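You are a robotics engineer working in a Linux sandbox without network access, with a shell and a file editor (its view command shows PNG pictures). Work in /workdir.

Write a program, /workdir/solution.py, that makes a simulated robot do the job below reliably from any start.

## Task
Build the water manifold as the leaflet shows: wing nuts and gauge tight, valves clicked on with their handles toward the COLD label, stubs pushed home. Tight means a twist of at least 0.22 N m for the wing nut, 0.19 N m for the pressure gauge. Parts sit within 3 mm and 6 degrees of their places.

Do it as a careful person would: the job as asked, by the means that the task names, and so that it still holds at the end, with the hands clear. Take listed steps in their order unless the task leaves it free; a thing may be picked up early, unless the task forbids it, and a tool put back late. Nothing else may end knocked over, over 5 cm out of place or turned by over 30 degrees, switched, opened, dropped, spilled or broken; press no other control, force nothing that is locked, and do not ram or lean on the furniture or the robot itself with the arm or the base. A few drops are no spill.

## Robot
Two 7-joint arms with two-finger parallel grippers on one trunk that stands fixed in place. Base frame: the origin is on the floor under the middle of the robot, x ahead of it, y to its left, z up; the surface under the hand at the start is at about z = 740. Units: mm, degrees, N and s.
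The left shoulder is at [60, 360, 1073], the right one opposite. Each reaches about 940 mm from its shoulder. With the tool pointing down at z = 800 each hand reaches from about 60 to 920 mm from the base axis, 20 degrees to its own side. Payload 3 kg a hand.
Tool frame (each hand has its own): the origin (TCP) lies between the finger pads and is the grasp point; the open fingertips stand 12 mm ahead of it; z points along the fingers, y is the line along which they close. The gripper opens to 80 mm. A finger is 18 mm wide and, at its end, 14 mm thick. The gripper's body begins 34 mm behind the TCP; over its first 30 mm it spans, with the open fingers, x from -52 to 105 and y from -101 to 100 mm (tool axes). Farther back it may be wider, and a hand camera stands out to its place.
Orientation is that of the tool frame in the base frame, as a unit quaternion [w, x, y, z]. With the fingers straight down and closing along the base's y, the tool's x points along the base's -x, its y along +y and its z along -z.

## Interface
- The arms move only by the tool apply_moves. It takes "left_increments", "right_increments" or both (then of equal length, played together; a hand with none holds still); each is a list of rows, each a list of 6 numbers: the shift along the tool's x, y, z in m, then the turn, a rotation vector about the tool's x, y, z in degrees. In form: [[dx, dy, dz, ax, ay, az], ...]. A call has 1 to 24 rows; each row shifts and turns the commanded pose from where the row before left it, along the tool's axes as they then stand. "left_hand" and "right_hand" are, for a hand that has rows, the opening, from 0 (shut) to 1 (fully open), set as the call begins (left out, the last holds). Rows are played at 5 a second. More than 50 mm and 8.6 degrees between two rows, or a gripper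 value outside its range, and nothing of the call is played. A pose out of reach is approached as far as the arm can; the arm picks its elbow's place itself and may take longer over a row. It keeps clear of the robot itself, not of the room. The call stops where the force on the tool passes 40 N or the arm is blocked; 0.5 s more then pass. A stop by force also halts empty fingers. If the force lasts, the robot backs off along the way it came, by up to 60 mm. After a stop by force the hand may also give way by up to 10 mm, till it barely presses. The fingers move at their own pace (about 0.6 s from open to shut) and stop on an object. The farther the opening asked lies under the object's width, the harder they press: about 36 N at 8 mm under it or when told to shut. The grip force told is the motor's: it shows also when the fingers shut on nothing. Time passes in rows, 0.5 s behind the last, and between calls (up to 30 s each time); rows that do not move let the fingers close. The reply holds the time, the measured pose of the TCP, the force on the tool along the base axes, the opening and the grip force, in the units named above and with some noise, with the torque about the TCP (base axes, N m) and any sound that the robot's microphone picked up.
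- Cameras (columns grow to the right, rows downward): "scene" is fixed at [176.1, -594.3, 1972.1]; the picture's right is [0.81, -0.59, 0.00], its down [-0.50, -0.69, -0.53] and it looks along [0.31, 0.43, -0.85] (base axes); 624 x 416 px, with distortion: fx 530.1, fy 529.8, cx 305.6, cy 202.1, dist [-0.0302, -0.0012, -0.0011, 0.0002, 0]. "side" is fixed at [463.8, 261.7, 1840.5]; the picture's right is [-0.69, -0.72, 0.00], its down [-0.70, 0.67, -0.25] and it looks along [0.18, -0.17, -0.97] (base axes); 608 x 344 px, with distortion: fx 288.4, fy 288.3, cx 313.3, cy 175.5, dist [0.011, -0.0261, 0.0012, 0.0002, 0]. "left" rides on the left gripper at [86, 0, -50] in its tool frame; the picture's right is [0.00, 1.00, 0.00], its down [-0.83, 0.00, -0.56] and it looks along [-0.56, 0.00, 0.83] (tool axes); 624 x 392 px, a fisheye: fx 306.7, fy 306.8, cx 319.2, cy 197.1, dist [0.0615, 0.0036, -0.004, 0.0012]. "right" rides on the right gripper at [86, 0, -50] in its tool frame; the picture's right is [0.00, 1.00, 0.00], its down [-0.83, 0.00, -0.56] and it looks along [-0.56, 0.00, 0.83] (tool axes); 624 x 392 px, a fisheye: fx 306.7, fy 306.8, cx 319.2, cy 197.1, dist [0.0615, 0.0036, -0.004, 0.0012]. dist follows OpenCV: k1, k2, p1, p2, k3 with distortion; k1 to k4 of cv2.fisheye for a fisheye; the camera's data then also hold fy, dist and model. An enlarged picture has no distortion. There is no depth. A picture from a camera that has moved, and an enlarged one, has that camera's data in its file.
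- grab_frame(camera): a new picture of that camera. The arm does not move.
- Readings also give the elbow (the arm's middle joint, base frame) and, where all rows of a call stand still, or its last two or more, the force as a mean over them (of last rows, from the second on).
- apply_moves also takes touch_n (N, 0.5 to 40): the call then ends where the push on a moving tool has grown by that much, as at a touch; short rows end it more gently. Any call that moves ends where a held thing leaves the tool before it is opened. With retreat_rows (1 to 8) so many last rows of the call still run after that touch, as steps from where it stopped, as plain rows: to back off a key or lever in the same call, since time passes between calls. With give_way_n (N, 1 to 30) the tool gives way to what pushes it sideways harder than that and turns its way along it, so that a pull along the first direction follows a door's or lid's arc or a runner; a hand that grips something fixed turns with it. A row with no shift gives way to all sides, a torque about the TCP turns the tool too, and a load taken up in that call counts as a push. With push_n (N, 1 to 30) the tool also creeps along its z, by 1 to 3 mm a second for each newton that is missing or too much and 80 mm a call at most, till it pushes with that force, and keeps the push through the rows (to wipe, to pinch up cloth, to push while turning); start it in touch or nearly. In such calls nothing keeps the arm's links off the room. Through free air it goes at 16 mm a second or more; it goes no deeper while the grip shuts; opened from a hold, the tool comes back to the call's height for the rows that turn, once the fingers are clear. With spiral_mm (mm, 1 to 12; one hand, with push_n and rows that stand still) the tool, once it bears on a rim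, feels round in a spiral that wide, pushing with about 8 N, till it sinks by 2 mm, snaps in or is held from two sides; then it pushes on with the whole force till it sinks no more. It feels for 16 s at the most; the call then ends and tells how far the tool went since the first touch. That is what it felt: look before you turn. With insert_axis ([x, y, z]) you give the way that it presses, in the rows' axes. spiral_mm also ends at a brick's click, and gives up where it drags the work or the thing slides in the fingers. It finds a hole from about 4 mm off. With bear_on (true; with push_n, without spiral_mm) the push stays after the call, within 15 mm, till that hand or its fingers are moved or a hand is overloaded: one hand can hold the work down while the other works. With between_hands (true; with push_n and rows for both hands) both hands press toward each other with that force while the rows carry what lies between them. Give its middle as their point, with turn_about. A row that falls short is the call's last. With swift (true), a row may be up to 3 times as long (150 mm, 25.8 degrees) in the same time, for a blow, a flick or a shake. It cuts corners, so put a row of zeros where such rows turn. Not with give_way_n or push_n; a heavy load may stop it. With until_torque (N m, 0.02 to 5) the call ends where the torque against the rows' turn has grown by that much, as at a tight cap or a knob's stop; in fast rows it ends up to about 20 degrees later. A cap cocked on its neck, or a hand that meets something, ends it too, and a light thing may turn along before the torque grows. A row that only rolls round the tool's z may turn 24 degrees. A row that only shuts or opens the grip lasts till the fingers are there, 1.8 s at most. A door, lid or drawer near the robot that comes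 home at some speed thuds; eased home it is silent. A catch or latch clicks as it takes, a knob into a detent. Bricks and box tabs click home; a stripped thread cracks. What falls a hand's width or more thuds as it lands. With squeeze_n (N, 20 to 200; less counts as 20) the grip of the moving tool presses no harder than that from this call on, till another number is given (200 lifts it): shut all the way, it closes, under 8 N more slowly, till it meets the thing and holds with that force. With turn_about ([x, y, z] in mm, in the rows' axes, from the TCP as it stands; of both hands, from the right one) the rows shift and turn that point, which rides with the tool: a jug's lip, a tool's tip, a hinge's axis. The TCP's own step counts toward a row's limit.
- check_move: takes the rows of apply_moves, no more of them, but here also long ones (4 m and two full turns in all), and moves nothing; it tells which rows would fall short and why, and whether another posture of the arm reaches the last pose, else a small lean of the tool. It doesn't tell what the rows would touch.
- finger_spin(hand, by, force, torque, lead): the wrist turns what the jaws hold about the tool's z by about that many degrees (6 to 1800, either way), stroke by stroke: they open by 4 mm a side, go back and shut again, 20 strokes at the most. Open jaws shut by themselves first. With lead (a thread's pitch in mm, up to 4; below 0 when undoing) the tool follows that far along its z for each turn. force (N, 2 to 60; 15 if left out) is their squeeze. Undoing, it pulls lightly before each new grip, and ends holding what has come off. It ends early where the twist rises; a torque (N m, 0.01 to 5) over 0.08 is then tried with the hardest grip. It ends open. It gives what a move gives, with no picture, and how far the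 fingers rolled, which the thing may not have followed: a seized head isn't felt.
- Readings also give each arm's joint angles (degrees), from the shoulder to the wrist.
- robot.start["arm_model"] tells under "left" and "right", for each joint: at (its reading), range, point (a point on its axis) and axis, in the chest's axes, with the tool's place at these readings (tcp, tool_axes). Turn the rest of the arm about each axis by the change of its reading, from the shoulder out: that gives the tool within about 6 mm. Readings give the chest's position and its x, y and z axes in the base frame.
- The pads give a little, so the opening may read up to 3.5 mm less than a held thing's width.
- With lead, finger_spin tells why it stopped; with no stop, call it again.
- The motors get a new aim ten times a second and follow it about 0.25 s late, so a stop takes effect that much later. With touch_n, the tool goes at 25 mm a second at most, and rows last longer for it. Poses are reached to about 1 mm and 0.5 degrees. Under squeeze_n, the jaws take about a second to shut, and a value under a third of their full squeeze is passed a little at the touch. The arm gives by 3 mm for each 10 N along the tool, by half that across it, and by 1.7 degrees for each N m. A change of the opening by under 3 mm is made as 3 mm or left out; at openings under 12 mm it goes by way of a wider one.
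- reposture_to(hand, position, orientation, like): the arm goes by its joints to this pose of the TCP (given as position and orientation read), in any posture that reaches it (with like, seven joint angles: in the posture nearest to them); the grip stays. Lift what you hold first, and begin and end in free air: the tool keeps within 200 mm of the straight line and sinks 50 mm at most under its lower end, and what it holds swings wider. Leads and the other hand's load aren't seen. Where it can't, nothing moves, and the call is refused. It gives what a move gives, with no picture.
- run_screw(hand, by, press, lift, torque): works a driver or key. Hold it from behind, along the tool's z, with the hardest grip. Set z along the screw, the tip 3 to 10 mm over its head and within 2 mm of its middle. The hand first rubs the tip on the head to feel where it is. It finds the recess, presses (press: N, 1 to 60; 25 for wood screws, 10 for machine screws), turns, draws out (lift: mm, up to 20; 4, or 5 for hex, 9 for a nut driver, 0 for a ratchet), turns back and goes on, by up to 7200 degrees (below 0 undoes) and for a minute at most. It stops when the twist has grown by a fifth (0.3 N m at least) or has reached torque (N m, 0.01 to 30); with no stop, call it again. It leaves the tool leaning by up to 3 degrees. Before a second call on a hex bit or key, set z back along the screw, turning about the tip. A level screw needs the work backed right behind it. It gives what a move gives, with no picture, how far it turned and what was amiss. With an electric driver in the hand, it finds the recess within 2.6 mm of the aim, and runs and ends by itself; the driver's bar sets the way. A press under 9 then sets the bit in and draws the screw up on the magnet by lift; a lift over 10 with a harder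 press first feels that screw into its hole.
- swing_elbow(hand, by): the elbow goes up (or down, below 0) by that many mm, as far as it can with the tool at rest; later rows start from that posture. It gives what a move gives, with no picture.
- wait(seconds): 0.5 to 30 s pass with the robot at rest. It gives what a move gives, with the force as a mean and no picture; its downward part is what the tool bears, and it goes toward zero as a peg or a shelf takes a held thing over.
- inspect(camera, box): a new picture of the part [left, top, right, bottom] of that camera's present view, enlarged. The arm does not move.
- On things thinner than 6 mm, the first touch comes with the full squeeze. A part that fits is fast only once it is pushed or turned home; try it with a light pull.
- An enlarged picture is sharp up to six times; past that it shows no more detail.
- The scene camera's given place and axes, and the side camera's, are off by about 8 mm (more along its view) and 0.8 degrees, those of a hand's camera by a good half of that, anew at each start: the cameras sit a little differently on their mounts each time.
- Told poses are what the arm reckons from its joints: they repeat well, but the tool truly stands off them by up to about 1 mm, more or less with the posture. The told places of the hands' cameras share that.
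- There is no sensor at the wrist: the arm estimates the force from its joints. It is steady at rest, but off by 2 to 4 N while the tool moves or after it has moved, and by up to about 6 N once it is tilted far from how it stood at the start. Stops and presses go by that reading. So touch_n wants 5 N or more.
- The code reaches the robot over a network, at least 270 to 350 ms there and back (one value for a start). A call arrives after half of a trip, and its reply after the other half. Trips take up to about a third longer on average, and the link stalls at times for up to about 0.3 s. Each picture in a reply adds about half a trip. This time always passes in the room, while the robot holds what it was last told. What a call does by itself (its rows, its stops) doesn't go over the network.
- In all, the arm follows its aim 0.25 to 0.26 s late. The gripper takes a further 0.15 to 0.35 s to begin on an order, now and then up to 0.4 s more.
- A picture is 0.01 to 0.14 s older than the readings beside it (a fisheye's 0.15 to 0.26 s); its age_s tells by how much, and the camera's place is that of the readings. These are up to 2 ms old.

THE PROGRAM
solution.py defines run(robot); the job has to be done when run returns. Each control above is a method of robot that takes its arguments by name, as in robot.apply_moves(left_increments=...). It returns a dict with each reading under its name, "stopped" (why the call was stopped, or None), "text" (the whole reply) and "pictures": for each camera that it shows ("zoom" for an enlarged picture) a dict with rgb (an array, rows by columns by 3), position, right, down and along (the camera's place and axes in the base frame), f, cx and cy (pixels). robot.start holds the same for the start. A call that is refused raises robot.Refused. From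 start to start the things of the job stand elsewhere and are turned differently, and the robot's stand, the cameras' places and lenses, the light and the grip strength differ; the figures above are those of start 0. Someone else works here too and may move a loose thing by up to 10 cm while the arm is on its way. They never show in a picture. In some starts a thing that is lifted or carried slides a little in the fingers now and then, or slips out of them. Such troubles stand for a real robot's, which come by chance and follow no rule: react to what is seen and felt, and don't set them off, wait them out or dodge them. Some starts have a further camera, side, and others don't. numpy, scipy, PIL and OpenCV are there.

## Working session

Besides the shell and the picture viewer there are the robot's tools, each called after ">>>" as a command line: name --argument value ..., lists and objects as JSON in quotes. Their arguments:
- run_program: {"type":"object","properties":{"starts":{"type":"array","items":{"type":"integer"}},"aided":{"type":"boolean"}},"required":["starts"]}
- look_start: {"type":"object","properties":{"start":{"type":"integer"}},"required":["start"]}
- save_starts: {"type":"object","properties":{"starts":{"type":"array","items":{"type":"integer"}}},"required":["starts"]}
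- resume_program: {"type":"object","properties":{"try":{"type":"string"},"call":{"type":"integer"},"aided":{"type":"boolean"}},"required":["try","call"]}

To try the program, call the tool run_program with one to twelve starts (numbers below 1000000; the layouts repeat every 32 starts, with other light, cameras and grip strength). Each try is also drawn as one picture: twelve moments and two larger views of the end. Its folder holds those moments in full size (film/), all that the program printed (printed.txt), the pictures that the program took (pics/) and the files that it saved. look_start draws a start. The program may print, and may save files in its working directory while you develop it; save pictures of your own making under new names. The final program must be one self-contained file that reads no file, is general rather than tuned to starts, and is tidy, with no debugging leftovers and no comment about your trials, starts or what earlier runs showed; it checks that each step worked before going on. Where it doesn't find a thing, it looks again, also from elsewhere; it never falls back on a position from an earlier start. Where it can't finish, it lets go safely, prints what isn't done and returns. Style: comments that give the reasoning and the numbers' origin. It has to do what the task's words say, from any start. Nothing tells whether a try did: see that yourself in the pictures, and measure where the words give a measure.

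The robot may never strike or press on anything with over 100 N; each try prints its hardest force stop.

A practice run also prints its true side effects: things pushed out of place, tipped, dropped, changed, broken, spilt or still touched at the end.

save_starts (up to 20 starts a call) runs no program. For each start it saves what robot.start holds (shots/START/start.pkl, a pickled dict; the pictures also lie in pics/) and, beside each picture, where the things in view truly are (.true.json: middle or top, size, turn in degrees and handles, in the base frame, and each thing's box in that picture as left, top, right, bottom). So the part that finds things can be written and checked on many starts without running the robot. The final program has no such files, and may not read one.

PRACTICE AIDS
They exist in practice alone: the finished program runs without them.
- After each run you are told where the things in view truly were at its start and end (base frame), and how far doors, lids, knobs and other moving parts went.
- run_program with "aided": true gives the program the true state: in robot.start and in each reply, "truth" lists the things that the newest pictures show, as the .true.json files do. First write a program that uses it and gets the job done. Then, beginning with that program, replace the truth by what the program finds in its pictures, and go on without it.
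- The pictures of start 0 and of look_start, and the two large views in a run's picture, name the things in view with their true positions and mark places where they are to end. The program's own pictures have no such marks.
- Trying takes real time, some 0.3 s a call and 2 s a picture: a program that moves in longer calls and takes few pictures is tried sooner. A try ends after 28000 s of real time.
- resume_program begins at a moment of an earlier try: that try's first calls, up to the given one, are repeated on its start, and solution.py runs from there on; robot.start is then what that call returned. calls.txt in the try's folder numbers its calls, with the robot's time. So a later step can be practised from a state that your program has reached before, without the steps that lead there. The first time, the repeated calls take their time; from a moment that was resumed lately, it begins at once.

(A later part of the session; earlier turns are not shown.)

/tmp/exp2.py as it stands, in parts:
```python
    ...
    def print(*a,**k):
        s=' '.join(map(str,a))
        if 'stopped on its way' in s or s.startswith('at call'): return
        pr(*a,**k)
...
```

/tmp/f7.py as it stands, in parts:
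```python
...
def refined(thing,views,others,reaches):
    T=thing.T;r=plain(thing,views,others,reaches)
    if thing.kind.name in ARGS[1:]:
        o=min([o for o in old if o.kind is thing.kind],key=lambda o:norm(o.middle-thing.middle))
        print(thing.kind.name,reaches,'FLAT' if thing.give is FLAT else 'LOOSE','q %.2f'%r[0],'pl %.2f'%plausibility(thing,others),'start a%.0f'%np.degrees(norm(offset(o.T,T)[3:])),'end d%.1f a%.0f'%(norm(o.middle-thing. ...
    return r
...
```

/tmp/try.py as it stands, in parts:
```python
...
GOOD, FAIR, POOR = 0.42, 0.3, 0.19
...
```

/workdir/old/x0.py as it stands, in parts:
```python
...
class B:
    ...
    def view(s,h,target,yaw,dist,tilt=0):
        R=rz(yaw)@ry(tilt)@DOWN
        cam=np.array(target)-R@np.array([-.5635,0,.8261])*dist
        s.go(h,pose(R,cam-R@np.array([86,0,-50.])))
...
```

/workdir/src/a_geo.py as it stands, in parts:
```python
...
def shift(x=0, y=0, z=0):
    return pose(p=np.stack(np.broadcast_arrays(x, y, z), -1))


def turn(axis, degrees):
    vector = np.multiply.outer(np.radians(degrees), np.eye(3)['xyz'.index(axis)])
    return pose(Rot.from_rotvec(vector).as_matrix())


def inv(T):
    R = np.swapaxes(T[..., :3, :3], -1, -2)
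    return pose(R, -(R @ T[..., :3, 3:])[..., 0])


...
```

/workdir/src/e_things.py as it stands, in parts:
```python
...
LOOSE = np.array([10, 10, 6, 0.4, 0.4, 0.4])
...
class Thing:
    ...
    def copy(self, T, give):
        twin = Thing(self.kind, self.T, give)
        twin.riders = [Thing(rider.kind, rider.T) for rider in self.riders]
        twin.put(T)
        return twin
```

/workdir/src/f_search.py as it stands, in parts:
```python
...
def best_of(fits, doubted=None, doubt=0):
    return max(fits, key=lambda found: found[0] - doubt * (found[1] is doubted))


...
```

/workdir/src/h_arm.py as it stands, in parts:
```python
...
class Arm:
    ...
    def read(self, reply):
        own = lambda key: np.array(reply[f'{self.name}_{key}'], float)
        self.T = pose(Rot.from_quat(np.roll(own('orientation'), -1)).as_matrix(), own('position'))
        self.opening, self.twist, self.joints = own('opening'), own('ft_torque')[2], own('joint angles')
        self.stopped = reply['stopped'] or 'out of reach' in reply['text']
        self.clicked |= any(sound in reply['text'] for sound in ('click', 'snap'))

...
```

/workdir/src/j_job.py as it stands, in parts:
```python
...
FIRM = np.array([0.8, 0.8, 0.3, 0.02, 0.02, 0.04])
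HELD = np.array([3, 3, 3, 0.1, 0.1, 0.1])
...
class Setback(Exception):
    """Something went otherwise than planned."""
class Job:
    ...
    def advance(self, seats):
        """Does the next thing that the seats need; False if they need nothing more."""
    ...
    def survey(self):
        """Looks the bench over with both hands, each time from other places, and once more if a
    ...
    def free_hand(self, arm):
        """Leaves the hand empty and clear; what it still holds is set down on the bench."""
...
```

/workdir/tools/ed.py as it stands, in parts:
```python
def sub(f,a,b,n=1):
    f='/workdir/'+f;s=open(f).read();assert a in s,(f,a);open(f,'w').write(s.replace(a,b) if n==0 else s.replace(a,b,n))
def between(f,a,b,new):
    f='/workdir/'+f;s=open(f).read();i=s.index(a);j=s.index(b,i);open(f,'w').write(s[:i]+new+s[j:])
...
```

```bash
cd /workdir && cat src/j_job.py
```

```text
# ---------------------------------------------------------------------------------------------
# The leaflet
# ---------------------------------------------------------------------------------------------

class Thread:
    """pitch, and travel from the first turn to the seat, in mm; torque: what counts as tight.
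    The fingers hold width mm at a height, asking for the opening grip, and go back at clear."""

    def __init__(self, pitch, travel, torque, height, width, grip, clear):
        self.pitch, self.travel, self.torque = pitch, travel, torque
        self.height, self.width, self.grip, self.clear = height, width, grip, clear


# The nut is held by its hub, with the wings between the pads, so that it cannot slip far. The gauge
# seats hard, so it is held lightly: the pads slip before its thread can suffer.
NUT_THREAD = Thread(pitch=1.25, travel=8.5, torque=0.22, height=16.5, width=17.8, grip=0, clear=56)
GAUGE_THREAD = Thread(pitch=1.4, travel=5.8, torque=0.19, height=43, width=50, grip=46.5, clear=60)


class Seat:
    """The place on the board for one thing, which sinks in by depth mm after it meets the rim.
    lean: how far the hand may lean there; turns: how the thing may be turned in it; on: the seat
    of the part that it sits on; push: whether it has to be pushed home; handle: whether it can
    swivel in its seat, and has a handle that is to point to the COLD label."""

    def __init__(self, name, kind, at, depth, lean, turns=(0,), on=None, thread=None, push=False, handle=False):
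        self.name, self.kind, self.place, self.depth, self.lean = name, kind, shift(*at), depth, lean
        self.turns, self.on, self.thread, self.push, self.handle = turns, on, thread, push, handle
        self.slip = 4 if push else 0
        self.swivels = handle or turns is ROUND
        self.thing, self.fast, self.askew = None, not (thread or push), 0

    @property
    def done(self):
        # The task allows 6 degrees; the rest is left for the error of sight, and for the stub's rubbing.
        return bool(self.thing) and self.fast and abs(self.askew) < 2.5

    def nearest(self, board, T):
        """The pose in this seat that is most like T."""
        spin = heading((inv(board.T @ self.place) @ T)[:3, 0])
        if self.turns is not ROUND:
            spin = min(self.turns, key=lambda allowed: abs(wrap(allowed - spin)))
        return board.T @ self.place @ turn('z', spin)

    def lodged(self, board, T):
        """The same, but at any stage of being screwed down, pushed home or set straight."""
        own = inv(board.T @ self.place) @ T
        height = np.clip(own[2, 3], -self.thread.travel if self.thread else 0, 8 * self.push)
        return shift(z=height) @ self.nearest(board, T) @ turn('z', self.handle * heading(own[:3, 0]))

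    def admits(self, board, T):
        """Whether a thing at T is lodged here, by the task's 3 mm and 6 degrees."""
        middle = shift(*self.kind.shape.middle)
        miss = offset(self.lodged(board, T) @ middle, T @ middle)
        return norm(miss[:3]) < 3 and np.degrees(norm(miss[3:])) < 6

    def blindness(self, board, tools):
        """The cost of tool poses from which the camera sees little of the handle, or nothing."""
        aside = angle(tools[..., :2, 0], -board.T[:2, 1]) * self.handle
        return np.where(aside < 80, ramp(aside, 30, 80), np.inf)


def leaflet():
    """The steps in their order, each a list of seats."""
    lanes, names = {BLUE: -LANE, RED: LANE}, {BLUE: 'cold', RED: 'hot'}
    ends = {-STUD: 'closed', STUD: 'inlet'}
    port_top = CRADLE_FLOOR + PORT_TOP
    manifolds = {colour: Seat(f'{names[colour]} manifold', MANIFOLD[colour], (0, y, CRADLE_FLOOR), 12, 35)
                 for colour, y in lanes.items()}
    straps = [Seat(f'strap at the {end} end', STRAP, (x, 0, STUD_TOP - 30), 19, 35, (0, 180))
              for x, end in ends.items()]
    nuts = [Seat(f'wing nut at the {end} end', NUT, (x, 0, STUD_TOP - 5.5), 5.5, 46, ROUND, thread=NUT_THREAD)
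            for x, end in ends.items()]
    gauge = Seat('gauge', GAUGE, (GAUGE_PORT, -LANE, port_top - 7.7), 7.7, 46, ROUND, manifolds[BLUE], GAUGE_THREAD)
    valves, stubs = [], []
    for colour, y in lanes.items():
        for number, x in enumerate(PORTS[colour], 1):
            valves.append(Seat(f'{names[colour]} valve {number}', VALVE[colour], (x, y, port_top - 14), 14, 20,
                               on=manifolds[colour], push=True, handle=True))
            stubs.append(Seat(f'{names[colour]} stub {number}', STUB[colour], (x, y, port_top + 22), 20, 50,
                              ROUND, on=valves[-1], push=True))
    return [list(manifolds.values()), straps, nuts, [gauge], valves, stubs]


# ---------------------------------------------------------------------------------------------
# The work
# ---------------------------------------------------------------------------------------------

# Places on its own half of the bench that a hand's camera looks at, and the hand's yaw and tilt.
SURVEY = [(500, 480, 0, 30), (640, 330, 70, 8), (780, 170, 0, 14), (520, 130, -80, 14), (740, 450, -170, 16)]

# Like LOOSE and FLAT: for a thing in the fingers that has stayed put or has slid, for one in its
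# seat, and for one that has just been seen.
FIRM = np.array([0.8, 0.8, 0.3, 0.02, 0.02, 0.04])
HELD = np.array([3, 3, 3, 0.1, 0.1, 0.1])
SEATED = np.array([0.7, 0.7, 3, 0.03, 0.03, 0.15])
STILL = np.array([1, 1, 0.4, 0.004, 0.004, 0.01])


def viewpoint(x, y, yaw, tilt, distance):
    """The tool's pose at which its camera looks at a place on the bench from that far."""
    return (shift(x, y, TABLE) @ turn('z', yaw) @ turn('y', tilt) @ DOWN
            @ pose(CAMERA[:3, :3]) @ shift(z=-distance) @ inv(CAMERA))


class Setback(Exception):
    """Something went otherwise than planned."""


class Job:
    SETBACKS = 8        # in one step, before it is given up

    def __init__(self, robot):
        self.arms = [Arm(robot, 'left'), Arm(robot, 'right')]
        self.scene, self.steps, self.surveys = Scene(), leaflet(), 0
        self.at_hand = None     # the thing that is being worked on

    def run(self):
        try:
            for seats in self.steps:
                self.do(seats)
        except Setback:
            print('Not done:', ', '.join(seat.name for seats in self.steps for seat in seats if not seat.done))
        for arm in self.arms:
                self.free_hand(arm)
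                self.fly(arm, arm.park)

    def do(self, seats):
        """One step of the leaflet. After a setback the hands are freed and all is looked at again."""
        for setbacks in range(self.SETBACKS + 1):
            try:
                if setbacks or not self.surveys:
                    for arm in self.arms:
                        self.free_hand(arm)
                    self.survey()
                # A part may be dragged, and set down twice on its way, and then has to be made fast.
                for _ in range(6 * len(seats) + 1):
                    if not self.advance(seats):
                        return
                raise Setback('the step does not come to an end')
            except Exception as setback:    # a refused call, or a fit that fails outright, is one as well
                print('Setback:', setback if isinstance(setback, Setback) else repr(setback))
        raise Setback('too many setbacks')

    def advance(self, seats):
        """Does the next thing that the seats need; False if they need nothing more."""
        if not self.scene.of(BOARD):
            raise Setback('the board is not found')
        for seat, thing in itertools.product(seats, self.scene.loose()):
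            if not seat.thing and thing.kind is seat.kind and seat.admits(self.scene.board, thing.T):
                self.note_seated(seat, thing)
        seats = [seat for seat in seats if not seat.done]
        seat = next((seat for seat in seats if seat.thing), None)
        if seat:
            self.at_hand = seat.thing
            (self.tighten if seat.thread else self.swivel if seat.fast else self.press)(seat)
        elif seats:
            self.bring(seats)
        return bool(seats)

    def bring(self, seats):
        """Takes a part into one of the empty seats or toward it, setting it down as seldom as can be.
        Whatever lies across one of these seats has to go first."""
        first, loose = {seat.kind: seat for seat in reversed(seats)}, self.scene.loose()
        room = np.vstack([apply(self.scene.board.T @ seat.place, seat.kind.shape.skin[:200]) for seat in seats])
        things = ([thing for thing in loose if Relief([thing]).above(room, 2) < 0]
                  or [thing for thing in loose if thing.kind in first])
        planners = [Planner(self.scene, self.arms, thing, first.get(thing.kind)) for thing in things]
        # The nearest come first, as they may be in the way of the others.
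        planners.sort(key=lambda planner: norm(planner.thing.middle - planner.goal[:3, 3]))
        for way, planner in itertools.product(Planner.WAYS, planners):
            self.at_hand, move = planner.thing, planner.plan([way])
            if move:
                move = self.pick(planner, move)
                if move:
                    move = self.carry(planner, move)
                    self.insert(move) if move.seat else self.set_down(move)
                    self.scene.failed.pop()
                return
        for remedy, planner in itertools.product((Planner.drag, Planner.lift), planners):
            shifting = remedy(planner)
            if shifting:
                return self.drag(*shifting)
        raise Setback(f'{"no way to bring" if planners else "no part found for"} the {seats[0].name}')

    # Looking

    def survey(self):
        """Looks the bench over with both hands, each time from other places, and once more if a
        part is missing."""
        focus = self.at_hand.middle if self.at_hand else HOME[:3, 3]
        for _ in range(2):
            dx, dy, share = [(0, 0, 1), (-20, -60, 0.75), (20, 50, 0.55)][self.surveys % 3]
            views = self.look_closely(focus) if self.at_hand else []
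            for arm in self.arms:
                side = arm.reach.side
                own = [self.look(arm, viewpoint(x + dx, (y + dy) * side, share * yaw * side, tilt, 435))
                       for x, y, yaw, tilt in SURVEY]
                if not self.surveys:
                    sight_fingers(own)
                views += own
            self.scene.update(views, focus) if self.surveys else self.scene.begin(views)
            self.surveys += 1
            if not any(kind.pinches or kind is BOARD for kind in self.scene.missing()):
                return

    def look(self, arm, tool):
        self.travel(arm, tool, opening=80)
        return arm.picture()

    def look_closely(self, point):
        """Pictures of a place from two sides."""
        views, relief = [], Relief(self.scene.things)
        tools = viewpoint(*point[:2], np.arange(0, 360, 15) + 5 * self.surveys, 15, 270)
        for _ in range(2):
            costs = np.array([arm.reach.strain(tools, relief) + arm.way(arm.aim, tools) for arm in self.arms])
            if np.isfinite(costs).any():
                arm, k = np.unravel_index(costs.argmin(), costs.shape)
                views.append(self.look(self.arms[arm], tools[k]))
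                tools = tools[angle(tools[:, :3, 0], tools[k, :3, 0]) > 100]
        return views

    def see_board(self, view, give):
        if not self.scene.follow_board([view], give):
            raise Setback('the board is not where it was')

    def see_loose(self, arm, thing):
        if not self.scene.follow(thing, arm.picture(thing.middle, thing.shape.radius + 30)):
            raise Setback(f'the {thing.kind.name} is not where it was')

    def see_load(self, arm, view):
        """Measures how the thing sits in the fingers. It can slide there, and turn about the line
        along which they close; but one picture tells depth badly, so that has to show clearly."""
        thing, others = arm.load, self.scene.without(arm.load)
        start = lambda swing, give: thing.copy(view.tool @ turn('y', swing) @ inv(arm.hold), give)
        fits = [refined(start(0, FIRM), [view], others, (3, 2)), refined(start(0, HELD), [view], others, (6, 3))]
        if best_of(fits)[0] < GOOD:
            fits += [refined(start(swing, LOOSE), [view], others, (10, 5)) for swing in (0, 20, -20)]
        score, found = best_of(fits, fits[0][1], -0.05)
        if score < POOR:
            raise Setback(f'the {thing.kind.name} is not seen in the fingers')
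        thing.put(found.T)
        arm.hold = inv(thing.T) @ view.tool

    def see_seated(self, arm, seat, thing):
        """Checks that the thing is lodged in its seat; if not, it counts as loose."""
        board, others = self.scene.board, self.scene.without(thing)
        if seat.thing:
            board.riders.remove(thing)
            seat.thing = None
        within = inv(board.T) @ thing.T
        view = arm.picture(thing.middle, thing.shape.radius + 45)
        self.see_board(view, FLAT)
        fits = []
        for spin in sorted(wrap(np.arange(0, 360 / len(thing.kind.twins), 15)), key=abs) if seat.swivels else [0]:
            fits.append(refined(thing.copy(board.T @ within @ turn('z', spin), SEATED), [view], others, (5, 2)))
            if fits[-1][0] > GOOD:
                break
        score, found = best_of(fits, fits[0][1], -0.05)
        thing.put(found.T)
        # Steel that is seen at a slant mirrors the wood, so clear edges will do without the colour.
        if score < POOR and edge_score(thing, [view], others) < SHARP or not seat.admits(board, thing.T):
            raise Setback(f'the {seat.name} does not sit right')
        self.note_seated(seat, thing)

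    def note_seated(self, seat, thing):
        board = self.scene.board
        seat.thing, thing.T = thing, seat.lodged(board, thing.T)
        board.riders.append(thing)
        miss = offset(seat.nearest(board, thing.T), thing.T)
        seat.askew = np.degrees(miss[5])
        # A push fit that has not taken stands 5 mm proud.
        seat.fast &= bool(miss[2] < 3.3)

    # Moving

    def fly(self, arm, goal, **options):
        """Takes the tool straight up, and across to a safe height above goal."""
        outline = np.vstack([BODY, finger_points(40)]
                            + ([apply(inv(arm.hold), arm.load.shape.skin[:200])] if arm.load else []))
        poses = arm.line(arm.aim, goal)
        points, relief = apply(poses, outline), Relief(self.scene.without(arm.load))
        # The hand also stays over any small part that someone may have put in its way.
        room = np.min([relief.above(points, 30) - 25, points[..., 2].min(1) - TABLE - 75,
                       arm.reach.headroom(poses, *arm.reach.posture(poses)[:2], relief) - 20], 0)
        heights = poses[:, 2, 3] - np.minimum(room, 0)
        poses[:, 2, 3] = np.minimum(np.maximum.accumulate(heights), np.maximum.accumulate(heights[::-1])[::-1])
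        rise = [poses[0]] * 2 if poses[0, 2, 3] > arm.aim[2, 3] + 3 else []
        if not arm.move(*rise, *poses[1:], poses[-1], **options):
            raise Setback(f'the {arm.name} hand was stopped on its way')

    def rise(self, arm, **options):
        self.fly(arm, arm.aim, **options)

    def travel(self, arm, goal, **options):
        """Flies to goal once the other arm is parked. An arm whose elbow has drifted is parked too."""
        for other in self.arms:
            away = other is not arm and norm((other.aim - other.park)[:2, 3]) > 20
            if away or other is arm and not arm.load and abs(arm.joints[2]) > 50:
                self.fly(other, other.park)
                other.unwind()
        self.fly(arm, goal, **options)

    def pick(self, planner, move):
        """Takes hold of the thing by a plan that is made anew from a close picture, if there still is one."""
        thing = move.thing
        for _ in range(3):
            planned = move
            self.travel(move.arm, move.pick, opening=80)
            self.see_loose(move.arm, thing)
            move = planner.plan()
            if not move:
                return None
            change = offset(planned.pick, move.pick)
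            if move.arm is planned.arm and norm(change[:2]) < 15 and np.degrees(norm(change[3:])) < 25:
                break
        else:
            self.travel(move.arm, move.pick, opening=80)
        arm = move.arm
        self.scene.failed.append(move.pick)         # till the move has been carried out
        if not arm.descend(move.pick, 5, opening=move.opening) and arm.T[2, 3] > move.pick[2, 3] + 3:
            raise Setback(f'the fingers met something at the {thing.kind.name}')
        self.grip(arm, move.width, thing)
        thing.put(move.pick @ inv(move.hold))
        arm.load, arm.hold = thing, inv(thing.T) @ arm.aim
        return move

    def drag(self, arm, thing, tool, opening, step):
        """Draws a thing along the bench, between the fingers or else under their shut tips, which
        hold better than the wood; with no step, it is lifted and put aside. How it has turned on the
        way is for a new survey to tell."""
        self.travel(arm, tool, opening=80)
        self.at_hand, before = thing, thing.middle
        self.see_loose(arm, thing)
        self.scene.failed.append(tool)
        arm.descend(shift(*thing.middle - before - 4 * UP * (not opening)) @ tool, 12, touch=5, opening=opening)
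        arm.rest(opening=0)
        if step is None:
            arm.load, arm.hold = thing, inv(thing.T) @ arm.aim
            self.free_hand(arm)
        else:
            pressing = dict(touch_n=10) if opening else dict(push_n=5, insert_axis=(-arm.aim[2, :3]).tolist())
            arm.move(step @ arm.aim, stride=5, **pressing)
            thing.put(step @ thing.T)
            if opening:
                self.let_go(arm, opening)
        self.survey()

    def grip(self, arm, width, thing, opening=0):
        arm.rest(opening=opening)
        if arm.opening > width + 2:
            arm.rest(2)
        # The pads give, so the opening reads up to 3.5 mm under the width.
        if not width - 4.5 < arm.opening < width + 2:
            raise Setback(f'the fingers did not get the {thing.kind.name}')

    def let_go(self, arm, opening=None):
        opening = min(opening or arm.opening + PLAY, 80)
        arm.rest(opening=opening)
        if arm.opening < opening - 3:
            arm.rest(3)
        arm.load = None

    def carry(self, planner, move):
        """Takes the thing over its place, or by a new plan if it has swung in the fingers."""
        arm, thing = move.arm, move.thing
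        for _ in range(3):
            self.travel(arm, move.end @ arm.hold)
            self.see_load(arm, arm.picture(apply(arm.T @ inv(arm.hold), thing.shape.middle), thing.shape.radius + 25))
            if angle(arm.hold[:3, 2], move.hold[:3, 2]) < 8:
                return move
            move = planner.go_on(arm)
            if not move:
                break
        raise Setback(f'the {thing.kind.name} has swung in the fingers')

    def set_down(self, move):
        arm, thing = move.arm, move.thing
        arm.descend(shift(z=-2) @ move.end @ arm.hold, 8)
        thing.put(arm.T @ inv(arm.hold))
        if thing.T[2, 3] > move.end[2, 3] + 6:
            raise Setback(f'the {thing.kind.name} met something on its way down')
        self.let_go(arm, move.opening)
        thing.put(move.end @ move.roll)
        thing.places.append(thing.middle)
        self.rise(arm)

    def free_hand(self, arm):
        """Leaves the hand empty and clear; what it still holds is set down on the bench."""
        thing = arm.load
        if thing:
            arm.rest(3)
            thing.put(arm.T @ inv(arm.hold))
        if thing and arm.opening > 3:
            self.rise(arm)
            thing.put(arm.aim @ inv(arm.hold))
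            aside = Planner(self.scene, [arm], thing).go_on(arm)
            if aside:
                self.travel(arm, aside.end @ arm.hold)
            # It is not known how the thing hangs, so the hand feels for the bench.
            low = thing.kind.grounded(arm.aim @ inv(arm.hold), TABLE - 15)
            arm.descend(low @ arm.hold, 45)
            thing.put(arm.T @ inv(arm.hold))
        if arm.opening < 75:
            self.let_go(arm)
        self.rise(arm)

    # Fitting

    def line_up(self, arm, seat, wide):
        """The tool's pose that seats its load, from one picture of both, so that the errors of
        the camera and of the arm cancel."""
        thing, board = arm.load, self.scene.board
        thing.put(arm.T @ inv(arm.hold))
        mouth = apply(board.T @ seat.place, [0, 0, seat.depth])
        view = arm.picture() if wide else arm.picture((mouth + thing.middle) / 2, thing.shape.radius + 30)
        self.see_load(arm, view)
        self.see_board(view, FLAT if wide else STILL)
        goal = seat.nearest(board, thing.T)
        if seat.on and not wide:
            # The part below has some play of its own.
            base, mouth = seat.on.thing, apply(goal, [0, 0, seat.depth])
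            found = refined(base.copy(base.T, STILL), [view], self.scene.without(base), (2,))[1]
            goal = shift(*(apply(found.T @ inv(base.T), mouth) - mouth)[:2]) @ goal
        return goal @ arm.hold

    def insert(self, move):
        arm, seat, thing = move.arm, move.seat, move.thing
        for _ in range(3):
            goal = self.line_up(arm, seat, wide=True)
            if norm((goal - arm.aim)[:2, 3]) < 12 and angle(goal[:3, 2], arm.aim[:3, 2]) < 10:
                break
            self.travel(arm, shift(z=seat.depth) @ goal)
        # A push fit may hold the part up soon after it has entered; all others go right down.
        entered = seat.depth - 4 if seat.push else 2.8
        arm.clicked = False
        for _ in range(3):
            if not arm.descend(shift(z=seat.depth + 7) @ goal, 0):
                raise Setback(f'the {thing.kind.name} met something over its seat')
            goal = self.line_up(arm, seat, wide=False)
            held_up = lambda: arm.T[2, 3] - goal[2, 3] > entered and arm.opening > 3
            arm.descend(shift(z=-3) @ goal, seat.depth + 7)
            if held_up():
                self.feel_for_hole(arm, seat)
            if arm.opening < 3:
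                raise Setback(f'the {thing.kind.name} slipped out of the fingers')
            if not held_up():
                break
            arm.move(shift(z=seat.depth + 7 + goal[2, 3] - arm.aim[2, 3]) @ arm.aim, stride=10)
        else:
            raise Setback(f'the {seat.name} does not go in')
        if seat.push:
            self.push(arm, 26)
            # A valve snaps on, or else is pressed afterward; a stub goes home without a sound.
            seat.fast = arm.clicked or not seat.handle
        self.let_go(arm)
        thing.put(goal @ inv(arm.hold))
        self.rise(arm)
        self.see_seated(arm, seat, thing)

    def feel_for_hole(self, arm, seat):
        """A spiral may fail to notice that a push fit has entered, and its rubbing in the bore would
        turn the valve. So such a part is wiped straight to and fro over the rim instead."""
        down = (-arm.aim[2, :3]).tolist()
        if seat.push:
            star = [shift(*reach * turn('z', way)[:3, 0]) @ arm.aim for way in (0, 60, 120) for reach in (2, -2)]
            arm.move(*[arm.aim] * 4, *star, arm.aim, stride=1.5, push_n=11, insert_axis=down)
        else:
            arm.rest(push_n=12, spiral_mm=4, insert_axis=down)

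    def push(self, arm, most):
        """Pushes down in two stages, or till the part clicks. Arm and pads give about 0.7 mm a newton."""
        for force in (most / 2, most):
            if not arm.clicked:
                arm.move(shift(z=-0.8 * force) @ arm.aim, stride=2, touch_n=force)

    def over_seat(self, seat, height, sweep, opening):
        """The arm, and the roll, with which an upright hand best sweeps these angles over a seat."""
        relief, options = Relief(self.scene.without(seat.thing)), []
        point = seat.thing.T[:3, 3] + height * UP
        for arm, joint in itertools.product(self.arms, range(-140, 141, 10)):
            roll = arm.reach.middle_roll(point) + joint
            tools = shift(*point) @ turn('z', roll + np.array(sweep)) @ DOWN
            costs = (arm.reach.strain(tools, relief) + seat.blindness(self.scene.board, tools)
                     + crowding(tools, opening, relief) + self.scene.distrust(tools))
            options.append((costs.max() + arm.way(arm.aim, tools[0]) + abs(joint) / 100, arm, roll))
        cost, arm, roll = min(options, key=lambda option: option[0])
        if np.isinf(cost):
            raise Setback(f'no room for a hand over the {seat.name}')
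        return arm, roll, lambda roll: shift(*seat.thing.T[:3, 3] + height * UP) @ turn('z', roll) @ DOWN

    def press(self, seat):
        """Presses a part home from above with the shut fingertips, which cannot slip as a grip does."""
        thing = seat.thing
        tip = thing.shape.corners[:, 2].max() + 12
        arm, roll, tool = self.over_seat(seat, tip, [0], 0)
        self.travel(arm, tool(roll), opening=80)
        self.see_seated(arm, seat, thing)
        arm.clicked = False
        arm.descend(shift(z=-3) @ tool(roll), 10, opening=0)
        self.push(arm, 32)
        # That is the hardest push that such a fit needs, and the fingertips tell its height best.
        home = arm.T[2, 3] - tip - (self.scene.board.T @ seat.place)[2, 3] < 2.5
        self.rise(arm)
        self.let_go(arm, 80)
        self.see_seated(arm, seat, thing)
        seat.fast = bool(home)
        if not home:
            raise Setback(f'the {seat.name} does not go home')

    def swivel(self, seat):
        """Turns a valve on its port, by its top, so that the handle points to the COLD label. The
        fingers may turn it as they shut, or slip on it, so it is looked at while they hold it."""
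        thing, width = seat.thing, 24
        # Beside the gauge the fingers have room for little more than 20 degrees.
        least, most = np.sort(np.sign(seat.askew) * np.array([-4, 18]))
        arm, roll, tool = self.over_seat(seat, 54, -np.linspace(least, most, 4), width + PLAY)
        self.travel(arm, tool(roll), opening=80)
        self.see_seated(arm, seat, thing)
        if seat.done:
            return
        before = abs(seat.askew)
        self.scene.failed.append(tool(roll))
        if not arm.descend(tool(roll), 5, opening=width + PLAY):
            raise Setback(f'the fingers met something at the {seat.name}')
        self.grip(arm, width, thing)
        turned = 0
        for _ in range(4):
            self.see_seated(arm, seat, thing)
            step = np.clip(seat.askew, least - turned, most - turned)
            if abs(step) < 1.2:
                break
            arm.play(rolls(step, 5))
            thing.put(thing.T @ turn('z', -step))
            turned += step
        self.let_go(arm)
        self.rise(arm)
        self.see_seated(arm, seat, thing)
        if seat.done or abs(seat.askew) < before - 5:
            self.scene.failed.pop()

    def tighten(self, seat):
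        """Screws the part down by half turns, clockwise from above."""
        thing, thread = seat.thing, seat.thread
        arm, middle, tool = self.over_seat(seat, thread.height, range(-105, 121, 15), thread.clear)
        # The farthest back that the hand can begin, in line with the wings.
        first = lambda: middle + 115 - (middle + 115 - heading(thing.T[:3, 0])) % (360 / len(thing.kind.twins))
        self.travel(arm, tool(first()), opening=thread.clear)
        self.see_seated(arm, seat, thing)
        roll, floor = first(), (self.scene.board.T @ seat.place)[2, 3] - thread.travel
        self.travel(arm, tool(roll))
        if not arm.descend(tool(roll), 5):
            raise Setback(f'the fingers met something at the {seat.name}')
        for stroke in range(int(2 * thread.travel / thread.pitch) + 8):
            self.grip(arm, thread.width, thing, thread.grip)
            unloaded, held = arm.twist, None
            # The first strokes bear down a little so that the thread takes; the last ones go slowly.
            degrees = roll - (middle - 90)
            sink = thread.pitch * degrees / 360 + (stroke < 2)
            stride = 22.5 if thing.T[2, 3] - floor > 2 else 12
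            if not arm.play(rolls(degrees, stride, sink), until_torque=0.37):
                # The stop lets the twist go again, and may be a false one. So it is built up anew.
                for _ in range(12):
                    if arm.twist - unloaded < 0.5:
                        arm.play(rolls(3))
                held = arm.twist
            self.let_go(arm, thread.clear)
            turned = 120 + wrap(roll - roll_of(arm.T) - 120)
            roll -= turned
            thing.put(shift(z=max(-thread.pitch * turned / 360, floor - thing.T[2, 3])) @ thing.T @ turn('z', -turned))
            # The torque reading wanders as the arm moves, but its fall at letting go is good to 0.03 N m.
            if held is not None and held - arm.twist > thread.torque + 0.1:
                seat.fast = True
                break
            back = 180 * (roll < middle - 70)
            if not arm.play(arm.rows([tool(roll)]) + rolls(-back)):
                raise Setback(f'the fingers met something at the {seat.name}')
            roll += back
        self.rise(arm)
        self.see_seated(arm, seat, thing)
        if not seat.fast or thing.T[2, 3] - floor > 3:
            seat.fast = False
            raise Setback(f'the {seat.name} does not draw tight')


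def run(robot):
    Job(robot).run()
```

```bash
cd /workdir && cat tools/ed.py && cp -r src old/src_0530 && python3 - <<'EOF'
exec(open('tools/ed.py').read())
sub(J,'''        start = lambda swing, give: thing.copy(view.tool @ turn('y', swing) @ inv(arm.hold), give)
        fits = [refined(start(0, FIRM), [view], others, (3, 2)), refined(start(0, HELD), [view], others, (6, 3))]
        if best_of(fits)[0] < GOOD:
            fits += [refined(start(swing, LOOSE), [view], others, (10, 5)) for swing in (0, 20, -20)]
''','''        start = lambda give, change=np.eye(4): thing.copy(view.tool @ change @ inv(arm.hold), give)
        fits = [refined(start(FIRM), [view], others, (3, 2)), refined(start(HELD), [view], others, (6, 3))]
        if best_of(fits)[0] < GOOD:
            fits.append(refined(start(HELD, shift(z=9)), [view], others, (6, 3)))
            fits += [refined(start(LOOSE, turn('y', swing)), [view], others, (10, 5)) for swing in (0, 20, -20)]
''')
sub(J,'''    SETBACKS = 8        # in one step, before it is given up
''','''    SETBACKS = 8        # in a row, with no part gained between them, before the job is given up
''')
between(J,'''        for setbacks in range(self.SETBACKS + 1):''','''    def advance(self, seats):''','''        setbacks, best = 0, 0
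        while setbacks <= self.SETBACKS:
            try:
                if setbacks or not self.surveys:
                    for arm in self.arms:
                        self.free_hand(arm)
                    self.survey()
                # A part may be dragged, and set down twice on its way, and then has to be made fast.
                for _ in range(6 * len(seats) + 1):
                    if not self.advance(seats):
                        return
                raise Setback('the step does not come to an end')
            except Exception as setback:    # a refused call, or a fit that fails outright, is one as well
                print('Setback:', setback if isinstance(setback, Setback) else repr(setback))
                done = sum(seat.done for seat in seats)
                setbacks, best = (1, done) if done > best else (setbacks + 1, best)
        raise Setback('too many setbacks')

''')
EOF
sed -n '/def do(self/,/def advance/p' src/j_job.py; cat src/x2.py | head -20; cat src/a_geo.py src/b_shape.py src/c_parts.py
```

```text
def sub(f,a,b,n=1):
    f='/workdir/'+f;s=open(f).read();assert a in s,(f,a);open(f,'w').write(s.replace(a,b) if n==0 else s.replace(a,b,n))
def between(f,a,b,new):
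    f='/workdir/'+f;s=open(f).read();i=s.index(a);j=s.index(b,i);open(f,'w').write(s[:i]+new+s[j:])
A,B,C,D,E,F,G,H,I,J,Z=['src/%s.py'%x for x in'a_geo b_shape c_parts d_vision e_things f_search g_kin h_arm i_plan j_job z_dev'.split()]
    def do(self, seats):
        """One step of the leaflet. After a setback the hands are freed and all is looked at again."""
        setbacks, best = 0, 0
        while setbacks <= self.SETBACKS:
            try:
                if setbacks or not self.surveys:
                    for arm in self.arms:
                        self.free_hand(arm)
                    self.survey()
                # A part may be dragged, and set down twice on its way, and then has to be made fast.
                for _ in range(6 * len(seats) + 1):
                    if not self.advance(seats):
                        return
                raise Setback('the step does not come to an end')
            except Exception as setback:    # a refused call, or a fit that fails outright, is one as well
                print('Setback:', setback if isinstance(setback, Setback) else repr(setback))
                done = sum(seat.done for seat in seats)
                setbacks, best = (1, done) if done > best else (setbacks + 1, best)
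        raise Setback('too many setbacks')

    def advance(self, seats):
import pickle
np.set_printoptions(precision=2,suppress=True,linewidth=170)
SIGN={'left':1,'right':-1}
def best_q(arm,T):
    ch=arm.chain;s=SIGN[arm.name];az=np.degrees(np.arctan2(T[1,3]-360*s,T[0,3]-60))*-s
    seeds=np.radians([[az*.6,10,az*.4,120,0,60,q7] for q7 in(-170,-90,-10,70)])
    q,ok=ch.solve(np.repeat(T[None],4,0),seeds,80)
    cost=(((q-(ch.lo+ch.hi)/2)/(ch.hi-ch.lo)*2)**4).sum(1)+100*~ok
    return q[cost.argmin()],ok[cost.argmin()]
def rep(arm,T):
    q,ok=best_q(arm,T);assert ok,T
    arm.reposture(T,q)
class Th:
    def __init__(s,shape,T,give=(10,10,.5,.002,.002,.3)): s.shape=shape;s.T=T;s.give=np.array(give,float)
    @property
    def middle(s): return apply(s.T,s.shape.middle)
    def budge(s,step): s.T=nudge(s.T@shift(*s.shape.middle),step)@shift(*-s.shape.middle)
def draw(view,things,name):
    im=view.rgb.copy()
    for t in things:
"""Builds the water manifold as the leaflet shows.

Both hand cameras survey the bench, and shapes of the parts are fitted to the pictures. The steps are
then done in the leaflet's order, one arm at a time. For each part a planner finds a hold, and sets the
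part down on the way if it has to be turned over or handed across. Each fit is lined up from one close
picture of both the part and its seat, and is checked by sight and by touch before the work goes on.
After any setback the hands are freed and the bench is surveyed anew.

Lengths are in mm, angles in degrees unless said otherwise, and forces in N.
"""
import contextlib
import functools
import itertools

import cv2
import numpy as np
from scipy.ndimage import grey_dilation
from scipy.spatial import ConvexHull, cKDTree
from scipy.spatial.transform import Rotation as Rot


# ---------------------------------------------------------------------------------------------
# Poses: 4 x 4 matrices in mm, singly or in stacks
# ---------------------------------------------------------------------------------------------

def pose(R=np.eye(3), p=(0, 0, 0)):
    R, p = np.asarray(R, float), np.asarray(p, float)
    T = np.zeros(np.broadcast_shapes(R.shape[:-2], p.shape[:-1]) + (4, 4))
    T[..., :3, :3], T[..., :3, 3], T[..., 3, 3] = R, p, 1
    return T


def shift(x=0, y=0, z=0):
    return pose(p=np.stack(np.broadcast_arrays(x, y, z), -1))


def turn(axis, degrees):
    vector = np.multiply.outer(np.radians(degrees), np.eye(3)['xyz'.index(axis)])
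    return pose(Rot.from_rotvec(vector).as_matrix())


def inv(T):
    R = np.swapaxes(T[..., :3, :3], -1, -2)
    return pose(R, -(R @ T[..., :3, 3:])[..., 0])


def apply(T, points):
    points = np.asarray(points, float)
    if points.ndim == 1:
        return T[..., :3, :3] @ points + T[..., :3, 3]
    return points @ np.swapaxes(T[..., :3, :3], -1, -2) + T[..., None, :3, 3]


def nudge(T, step):
    """T shifted by step[:3] and turned about its own origin by the rotation vector step[3:]."""
    step = np.asarray(step, float)
    return pose(Rot.from_rotvec(step[..., 3:]).as_matrix() @ T[..., :3, :3],
                T[..., :3, 3] + step[..., :3])


def offset(A, B):
    """The step with which nudge takes A to B."""
    R = B[..., :3, :3] @ np.swapaxes(A[..., :3, :3], -1, -2)
    return np.concatenate([B[..., :3, 3] - A[..., :3, 3], Rot.from_matrix(R).as_rotvec()], -1)


def dot(a, b):
    return np.einsum('...i,...i', a, b)


def norm(v):
    return np.sqrt(dot(v, v))


def unit(v):
    return v / np.maximum(norm(v), 1e-12)[..., None]


def angle(a, b):
    return np.degrees(np.arccos(np.clip(dot(unit(a), unit(b)), -1, 1)))


def heading(v):
    return np.degrees(np.arctan2(v[..., 1], v[..., 0]))


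def wrap(degrees):
    return (degrees + 180) % 360 - 180


def ramp(value, low, high):
    return np.clip((value - low) / (high - low), 0, 1)


UP = np.array([0., 0, 1])
DOWN = turn('y', 180)       # the tool pointing down, its camera toward the robot


# ---------------------------------------------------------------------------------------------
# Shapes: every thing is a set of convex pieces, each in one colour
# ---------------------------------------------------------------------------------------------

WOOD, BRASS, RED, BLUE, BLACK, GREY, SEAM, UNSURE = range(8)


def box(x, y, z):
    """Corners of a box; a single number stands for a half width."""
    return np.array(list(itertools.product(*[(-s, s) if np.isscalar(s) else s for s in (x, y, z)])),
                    float)


def lathe(*profile, sides=32):
    """Corners of a round or many-sided piece about z, from (radius, height) pairs."""
    a = np.arange(sides) * 2 * np.pi / sides
    return np.vstack([np.c_[r * np.cos(a), r * np.sin(a), np.full(sides, z)] for r, z in profile])


def rounded(corners, radius):
    """Corners of a box with its edges rounded off."""
    signs = np.sign(corners - corners.mean(0))[:, None]
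    eighth = unit(np.array([steps for steps in itertools.product(range(4), repeat=3) if sum(steps) == 3], float))
    return np.vstack(corners[:, None] + radius * signs * (eighth - 1))


def prism(axis, span, *outline):
    """Corners of an outline drawn out along one axis."""
    return np.vstack([np.insert(np.array(outline, float), 'xyz'.index(axis), s, 1) for s in span])


class Shape:
    """Points along the edges and on the skin of a set of (corners, colour) pieces."""

    def __init__(self, pieces, spacing):
        self.pieces = pieces
        self.hulls = [ConvexHull(corners) for corners, _ in pieces]
        planes = [np.unique(hull.equations.round(6), axis=0) for hull in self.hulls]
        self.first = np.cumsum([0] + [len(p) for p in planes[:-1]])
        self.planes = np.vstack(planes)
        self.corners = np.vstack([corners for corners, _ in pieces])
        self.middle = (self.corners.min(0) + self.corners.max(0)) / 2
        self.radius = norm(self.corners - self.middle).max()
        self.spacing = spacing
        edges, skin = [], []
        for hull, (_, colour) in zip(self.hulls, pieces):
            edges += self._edges(hull, colour)
            skin += self._skin(hull, colour)
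        edges, skin = np.vstack(edges), np.vstack(skin)
        edges = edges[self.distance(edges[:, :3]) > -0.15]
        skin = skin[self.distance(skin[:, :3] + 0.05 * skin[:, 3:6]) > 0]
        self.edge, self.tangent, self.side_a, self.side_b, rest = np.split(edges, [3, 6, 9, 12], 1)
        self.length, self.edge_colour = rest[:, 0], rest[:, 1].astype(int)
        self.sharp = angle(self.side_a, self.side_b) > 38
        skin = skin[np.random.default_rng(0).permutation(len(skin))]
        self.skin, self.normal, self.colour = skin[:, :3], skin[:, 3:6], skin[:, 6].astype(int)

    def _edges(self, hull, colour):
        rows, normals = [], hull.equations[:, :3]
        for i, neighbours in enumerate(hull.neighbors):
            for k, j in enumerate(neighbours):
                if j > i and normals[i] @ normals[j] < 0.9999:
                    a, b = hull.points[np.delete(hull.simplices[i], k)]
                    n = int(np.ceil(norm(b - a) / self.spacing))
                    rest = np.r_[unit(b - a), normals[i], normals[j], norm(b - a) / n, colour]
                    along = (np.arange(n)[:, None] + 0.5) / n
                    rows.append(np.c_[a + along * (b - a), np.tile(rest, (n, 1))])
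        return rows

    def _skin(self, hull, colour):
        rng = np.random.default_rng(0)
        a, b, c = hull.points[hull.simplices].transpose(1, 0, 2)
        area = np.cumsum(norm(np.cross(b - a, c - a))) / 2
        marks = np.arange(0.5, max(1, area[-1] / self.spacing ** 2)) * self.spacing ** 2
        face = np.minimum(np.searchsorted(area, marks), len(area) - 1)
        w = rng.dirichlet([1, 1, 1], len(face))
        points = w[:, :1] * a[face] + w[:, 1:2] * b[face] + w[:, 2:] * c[face]
        return [np.c_[points, hull.equations[face, :3], np.full(len(face), colour)]]

    def distance(self, points):
        """Roughly how far points lie outside the shape; below 0 inside."""
        heights = points @ self.planes[:, :3].T + self.planes[:, 3]
        return np.maximum.reduceat(heights, self.first, 1).min(1)

    def hides(self, points, eye, swell=-0.2):
        """Which lines from the points to the eye pass through a piece."""
        heights = points @ self.planes[:, :3].T + self.planes[:, 3] - swell
        rates = (eye - points) @ self.planes[:, :3].T
        crossing = -heights / np.where(np.abs(rates) < 1e-9, 1e-9, rates)
        enter = np.maximum.reduceat(np.where(rates < 0, crossing, 0), self.first, 1)
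        leave = np.minimum.reduceat(np.where(rates >= 0, crossing, 1), self.first, 1)
        return (np.maximum(enter, 0) < np.minimum(leave, 1)).any(1)

    def outline(self, eye):
        """The edge points that face an eye, and which of them lie on a piece's rim."""
        a = ((eye - self.edge) * self.side_a).sum(1) > 0
        b = ((eye - self.edge) * self.side_b).sum(1) > 0
        facing = np.flatnonzero((a != b) | (a & b & self.sharp))
        return facing, (a != b)[facing]


# ---------------------------------------------------------------------------------------------
# The parts, as measured in close pictures (mm). Each stands upright on z = 0 of its own frame.
# ---------------------------------------------------------------------------------------------

# On the board, x points to the inlets and y to the HOT label.
LANE, STUD, CRADLE_FLOOR, STUD_TOP = 42, 122, 24, 71
BAR, PORT_TOP = 28, 42                  # a manifold's square body and the top of its ports
PORTS = {BLUE: (-75, -25, 25), RED: (-50, 50)}
GAUGE_PORT = 79


def mouth(radius, z, outward):
    """The rim of a hole, as a wafer that only lends its edge to the fit."""
    return lathe((radius, z), (radius, z + 0.25 * outward)), UNSURE


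def board_shape():
    pieces = [(box(170, 85, (0, 18)), WOOD),
              (box(24.7, (-81, -67.3), (18, 18.3)), BLUE), (box(24.7, (67.3, 81), (18, 18.3)), RED)]
    wall = prism('x', (102, 138), (14.6, 24), (14.6, 32), (17.5, 36), (21, 36), (21, 24))
    stop = prism('y', (-14, 14), (140.3, 24), (140.3, 25.7), (143, 29), (147, 29), (147, 24))
    for end in ([1, 1, 1], [-1, 1, 1]):
        pieces.append((box((102, 147), 70, (18, CRADLE_FLOOR)) * end, BLACK))
        pieces.append(((lathe((4, 24), (4, 70), (3, STUD_TOP)) + [STUD, 0, 0]) * end, UNSURE))
        pieces += [((corners + [0, y, 0]) * end, BLACK)
                   for y in (LANE, -LANE) for corners in (wall, wall * [1, -1, 1], stop)]
    return Shape(pieces, 5)


def manifold_shape(colour):
    """The inlet is at the +x end."""
    section = [(y * a, 14 + z * b) for a, b in ((14, 12.7), (12.7, 14)) for y in (1, -1) for z in (1, -1)]
    lengthwise = shift(z=14) @ turn('y', 90)
    port = lambda x, r: (lathe((r, 27), (r, PORT_TOP - 1.4), (r - 1.4, PORT_TOP)) + [x, 0, 0], BRASS)
    return Shape([(box((98.7, 140), 14.1, (0, BAR)), colour), (box((-140, -94.7), 14.1, (0, BAR)), colour),
                  (prism('x', (-94.7, 98.7), *section), GREY), (box((-94.7, 98.7), 14.1, (9, 19)), colour),
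                  (apply(lengthwise, lathe((9.5, 140), (9.5, 149.5), sides=6)), BRASS),
                  (apply(lengthwise, lathe((7.5, 149.5), (7.5, 163), (6.5, 164))), BRASS)]
                 + [port(x, 6.2) for x in PORTS[colour]] + [port(GAUGE_PORT, 6)] * (colour == BLUE), 3.5)


def strap_shape():
    """Its length lies along y; the legs are bevelled to slip over the manifolds."""
    leg = prism('x', (-12, 12), (56.7, 11), (61, 11), (61, 0), (60, 0), (56.7, 4))
    return Shape([(box(12, 61, (11, 16)), GREY), (leg, GREY), (leg * [1, -1, 1], GREY),
                  mouth(4.8, 16, 1)], 2.5)


def stub_shape(colour):
    return Shape([(lathe((6.7, 0), (7.92, 1.4), (7.92, 88.6), (6.7, 90)), colour),
                  mouth(5.5, 90, 1), mouth(5.5, 0, -1)], 2.5)


def valve_shape(colour):
    """The narrow bore is below, the wide one above, and the handle on the -y side."""
    stem = apply(shift(z=26) @ turn('x', 90), lathe((3.3, 10), (3.3, 18), sides=16))
    belly = lathe((11, 13), (12.4, 20), (12.7, 26), (12.4, 31), (11.5, 40))
    return Shape([(lathe((11.5, 0), (11.5, 20)), BRASS), (belly, BRASS), (lathe((12, 30), (12, 56)), BRASS),
                  (stem, BRASS), (rounded(box(4.8, (-24.1, -17.4), (12.4, 40)), 1.6), colour),
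                  mouth(8, 0, -1), mouth(9.7, 56, 1)], 2)


def nut_shape():
    wing = prism('y', (-2, 2), (7.5, 2), (12, 2), (21.8, 12.5), (21.8, 22), (13, 22), (7.5, 11))
    return Shape([(lathe((8.9, 0), (8.9, 11)), GREY), (wing, GREY), (wing * [-1, 1, 1], GREY),
                  mouth(4.3, 11, 1), mouth(4.8, 0, -1)], 1.5)


def gauge_shape():
    return Shape([(lathe((10.5, 0), (10.5, 13)), BRASS), (lathe((10, 13), (10, 30)), BRASS),
                  (lathe((22, 30), (25, 33), (25, 51), (24, 52)), BLACK),
                  (lathe((23.4, 52), (23.4, 52.3)), GREY), mouth(7, 0, -1)], 2.5)


def peg_board_shape(x, y, *pegs):
    return Shape([(box(x, y, (0, 9.7)), WOOD)]
                 + [(lathe((5, 9.7), (5, 20), sides=16) + [*at, 0], WOOD) for at in pegs], 3)


def rack_shape():
    return Shape([(box(112, 25, (0, 26)), WOOD)], 4)


def leaflet_shape():
    """A tent card whose face leans back by 20 degrees."""
    return Shape([(prism('y', (-214, 214), (-100, 0), (12, 310), (-94, 0)), GREY),
                  (prism('y', (-214, 214), (-94, 0), (12, 310), (96, 0)), UNSURE)], 10)
```

```bash
cd /workdir && ls runs | tail -12; d=$(ls -d runs/037*179* 2>/dev/null | head -1); echo $d; grep -n "SETBACK" -B12 $d/log.txt | grep -E "fit|SETBACK|==" | cut -c1-170 | head -60; grep -n "^GOOD\|^POOR\|GOOD, \|SHARP" src/*.py | head; cat /tmp/dl.py | head -30
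```

```text
036_start54
036_start55
037_start160
037_start165
037_start172
037_start173
037_start176
037_start177
037_start179
037_start181
038_start160
038_start177
runs/037_start179
68-== see_load @31 t 91 right 
69-      fit hot manifold (3, 2) q 0.65 e 0.00 [ 0.2 -0.5 -0.9 -1.2 -0.3 -0.2]
70-      fit hot manifold (6, 3) q 0.65 e 0.00 [ 0.2 -0.5 -0.9 -1.2 -0.3 -0.2]
71-== insert @31 t 91 right hot manifold at [700.6 -14.1 856.1] lean 30/30 to [699.9  -1.7 763.9] hot manifold cost 9.6
72-== line_up @31 t 91 right hot manifold
74-== see_load @32 t 91 right 
75-      fit hot manifold (3, 2) q 0.60 e 0.00 [ 0.  -0.   0.2  0.2  0.1 -0.1]
76-      fit hot manifold (6, 3) q 0.60 e 0.00 [ 0.1 -0.   0.3  0.2  0.1 -0.1]
77-      fit board (6, 3) q 0.45 e 0.61 [ 0.4  0.2  0.4  0.1  0.1 -0.1]
79:!! SETBACK the hot manifold met something over its seat
280-== advance @116 t 305 
281-== pick @116 t 305  right wing nut at [ 549.7 -324.5  749. ] lean 45/45 to [651.3 118.3 805.2] wing nut at the closed end cost 11.8
283-== see_loose @117 t 309 right 
285-      fit wing nut (10, 5) q 0.65 e 0.00 [ 0.3 -0.2 -0.1 -0.  -0.3  0.3]
286-      fit wing nut (6, 3) q 0.65 e 0.00 [ 0.   0.   0.1 -0.  -0.  -0. ]
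287-      fit wing nut (6, 3) q 0.65 e 0.00 [ 0.3 -0.2  0.1 -0.  -0.   0.3]
290-== carry @120 t 317  right wing nut at [ 550.  -324.7  749. ] lean 45/45 to [651.3 118.3 805.2] wing nut at the closed end cost 11.1
292:!! SETBACK the right hand was stopped on its way
1039-      fit blue valve (6, 3) q 0.47 e 0.00 [-0.6 -2.3  4.3  2.5 -0.4 -3.6]
1040-      fit blue valve (6, 3) q 0.39 e 0.00 [ 0.  -0.3  0.3 -0.  -0.1 -0.3]
1041-      fit blue valve (6, 3) q 0.21 e 0.00 [-0.1 -0.2  0.3  0.1 -0.1 -1.3]
1042-      fit blue valve (6, 3) q 0.39 e 0.00 [-0.1 -0.2  0.3 -0.  -0.1  1.7]
1043-      fit blue valve (6, 3) q 0.20 e 0.00 [-0.1 -0.1  0.4 -0.  -0.  -1.5]
1044-      fit blue valve (6, 3) q 0.23 e 0.00 [ 0.2 -0.1  0.3 -0.  -0.1 -2. ]
1045-      fit blue valve (6, 3) q 0.63 e 0.00 [ 0.   0.1  0.6  0.1 -0.1  0.1]
1046-      fit blue valve (6, 3) q 0.63 e 0.00 [ 0.5  0.2  0.6  0.2 -0.1  0.9]
1049-== carry @507 t 1207  right blue valve at [425.5 210.2 768.8] lean 15/15 to [618.2 -32.2 792.8] cold valve 3 cost 2.6
1051:!! SETBACK the right hand was stopped on its way
1475-== line_up @675 t 1621 right cold stub 2
1477-== see_load @676 t 1621 right 
1478-      fit blue stub (3, 2) q 0.53 e 0.00 [-0.5 -0.5 -0.3 -2.7 -2.2  0.4]
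1479-      fit blue stub (6, 3) q 0.58 e 0.00 [ 1.  -1.2  2.1 -0.6  1.6  5.5]
1480-      fit board (3,) q 0.42 e 0.60 [-0.1  0.1  0.1 -0.1  0.   0. ]
1481-      fit blue valve (2,) q 0.65 e 0.00 [ 0.2 -0.5  0.3  0.7 -0.1 -0.6]
1486:!! SETBACK the cold stub 2 does not go in
src/f_search.py:9:# The quality of a fit: a true one mostly lies above GOOD, and seldom below FAIR; a false one below POOR.
src/f_search.py:10:GOOD, FAIR, POOR = 0.42, 0.3, 0.19
src/f_search.py:12:SHARP, BLUNT = 0.5, 0.35
src/f_search.py:310:        if edge_score(found, views, others) < SHARP and give is FLAT:
src/j_job.py:269:        if score < POOR and edge_score(thing, [view], others) < SHARP or not seat.admits(board, thing.T):
import re,glob,ast,sys,numpy as np
for r in sorted(glob.glob(f'/workdir/runs/{sys.argv[1]}*')):
    if not glob.glob(r+'/log.txt'): continue
    L=open(r+'/log.txt').read().split('\n');n=0;drop=None;things=[];prev={}
    for l in L:
        if l.startswith('#'): n=int(l.split()[0][1:])
        if l.startswith('FORCED'): drop=l[12:];dn=n;things=[]
        m=re.match(r'    ([a-z ]+) \[(.*)\] tilt (\d+)',l)
        if m and drop: things.append((m[1],np.array(m[2].split(),float),int(m[3])))
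        if l.startswith('TRUTH'):
            name=re.match(r'[a-z ]+',drop)[0].strip();tr=ast.literal_eval(l[6:]);out=[]
            for t in tr:
                if name.split()[-1] not in t['name'] or 'back' in t['name']: continue
                d=min([(np.linalg.norm(p-t['centre']),k) for a,p,k in things if a.split()[-1]==name.split()[-1]] or [(999,0)])
                odd=t['tilt'] not in(0,90,91,92) or t['foot_top_z'][0]>742 or d[0]>8
                if odd and not(t['tilt']==0 and d[0]<8): out.append('%s t%d z%d-%d miss %.0f/%d'%(np.array(t['centre']).astype(int).tolist(),t['tilt'],*t['foot_top_z'],*d))
            print(r[-2:],'@%d-%d'%(dn,n),name,'|',' ; '.join(out));drop=None
```

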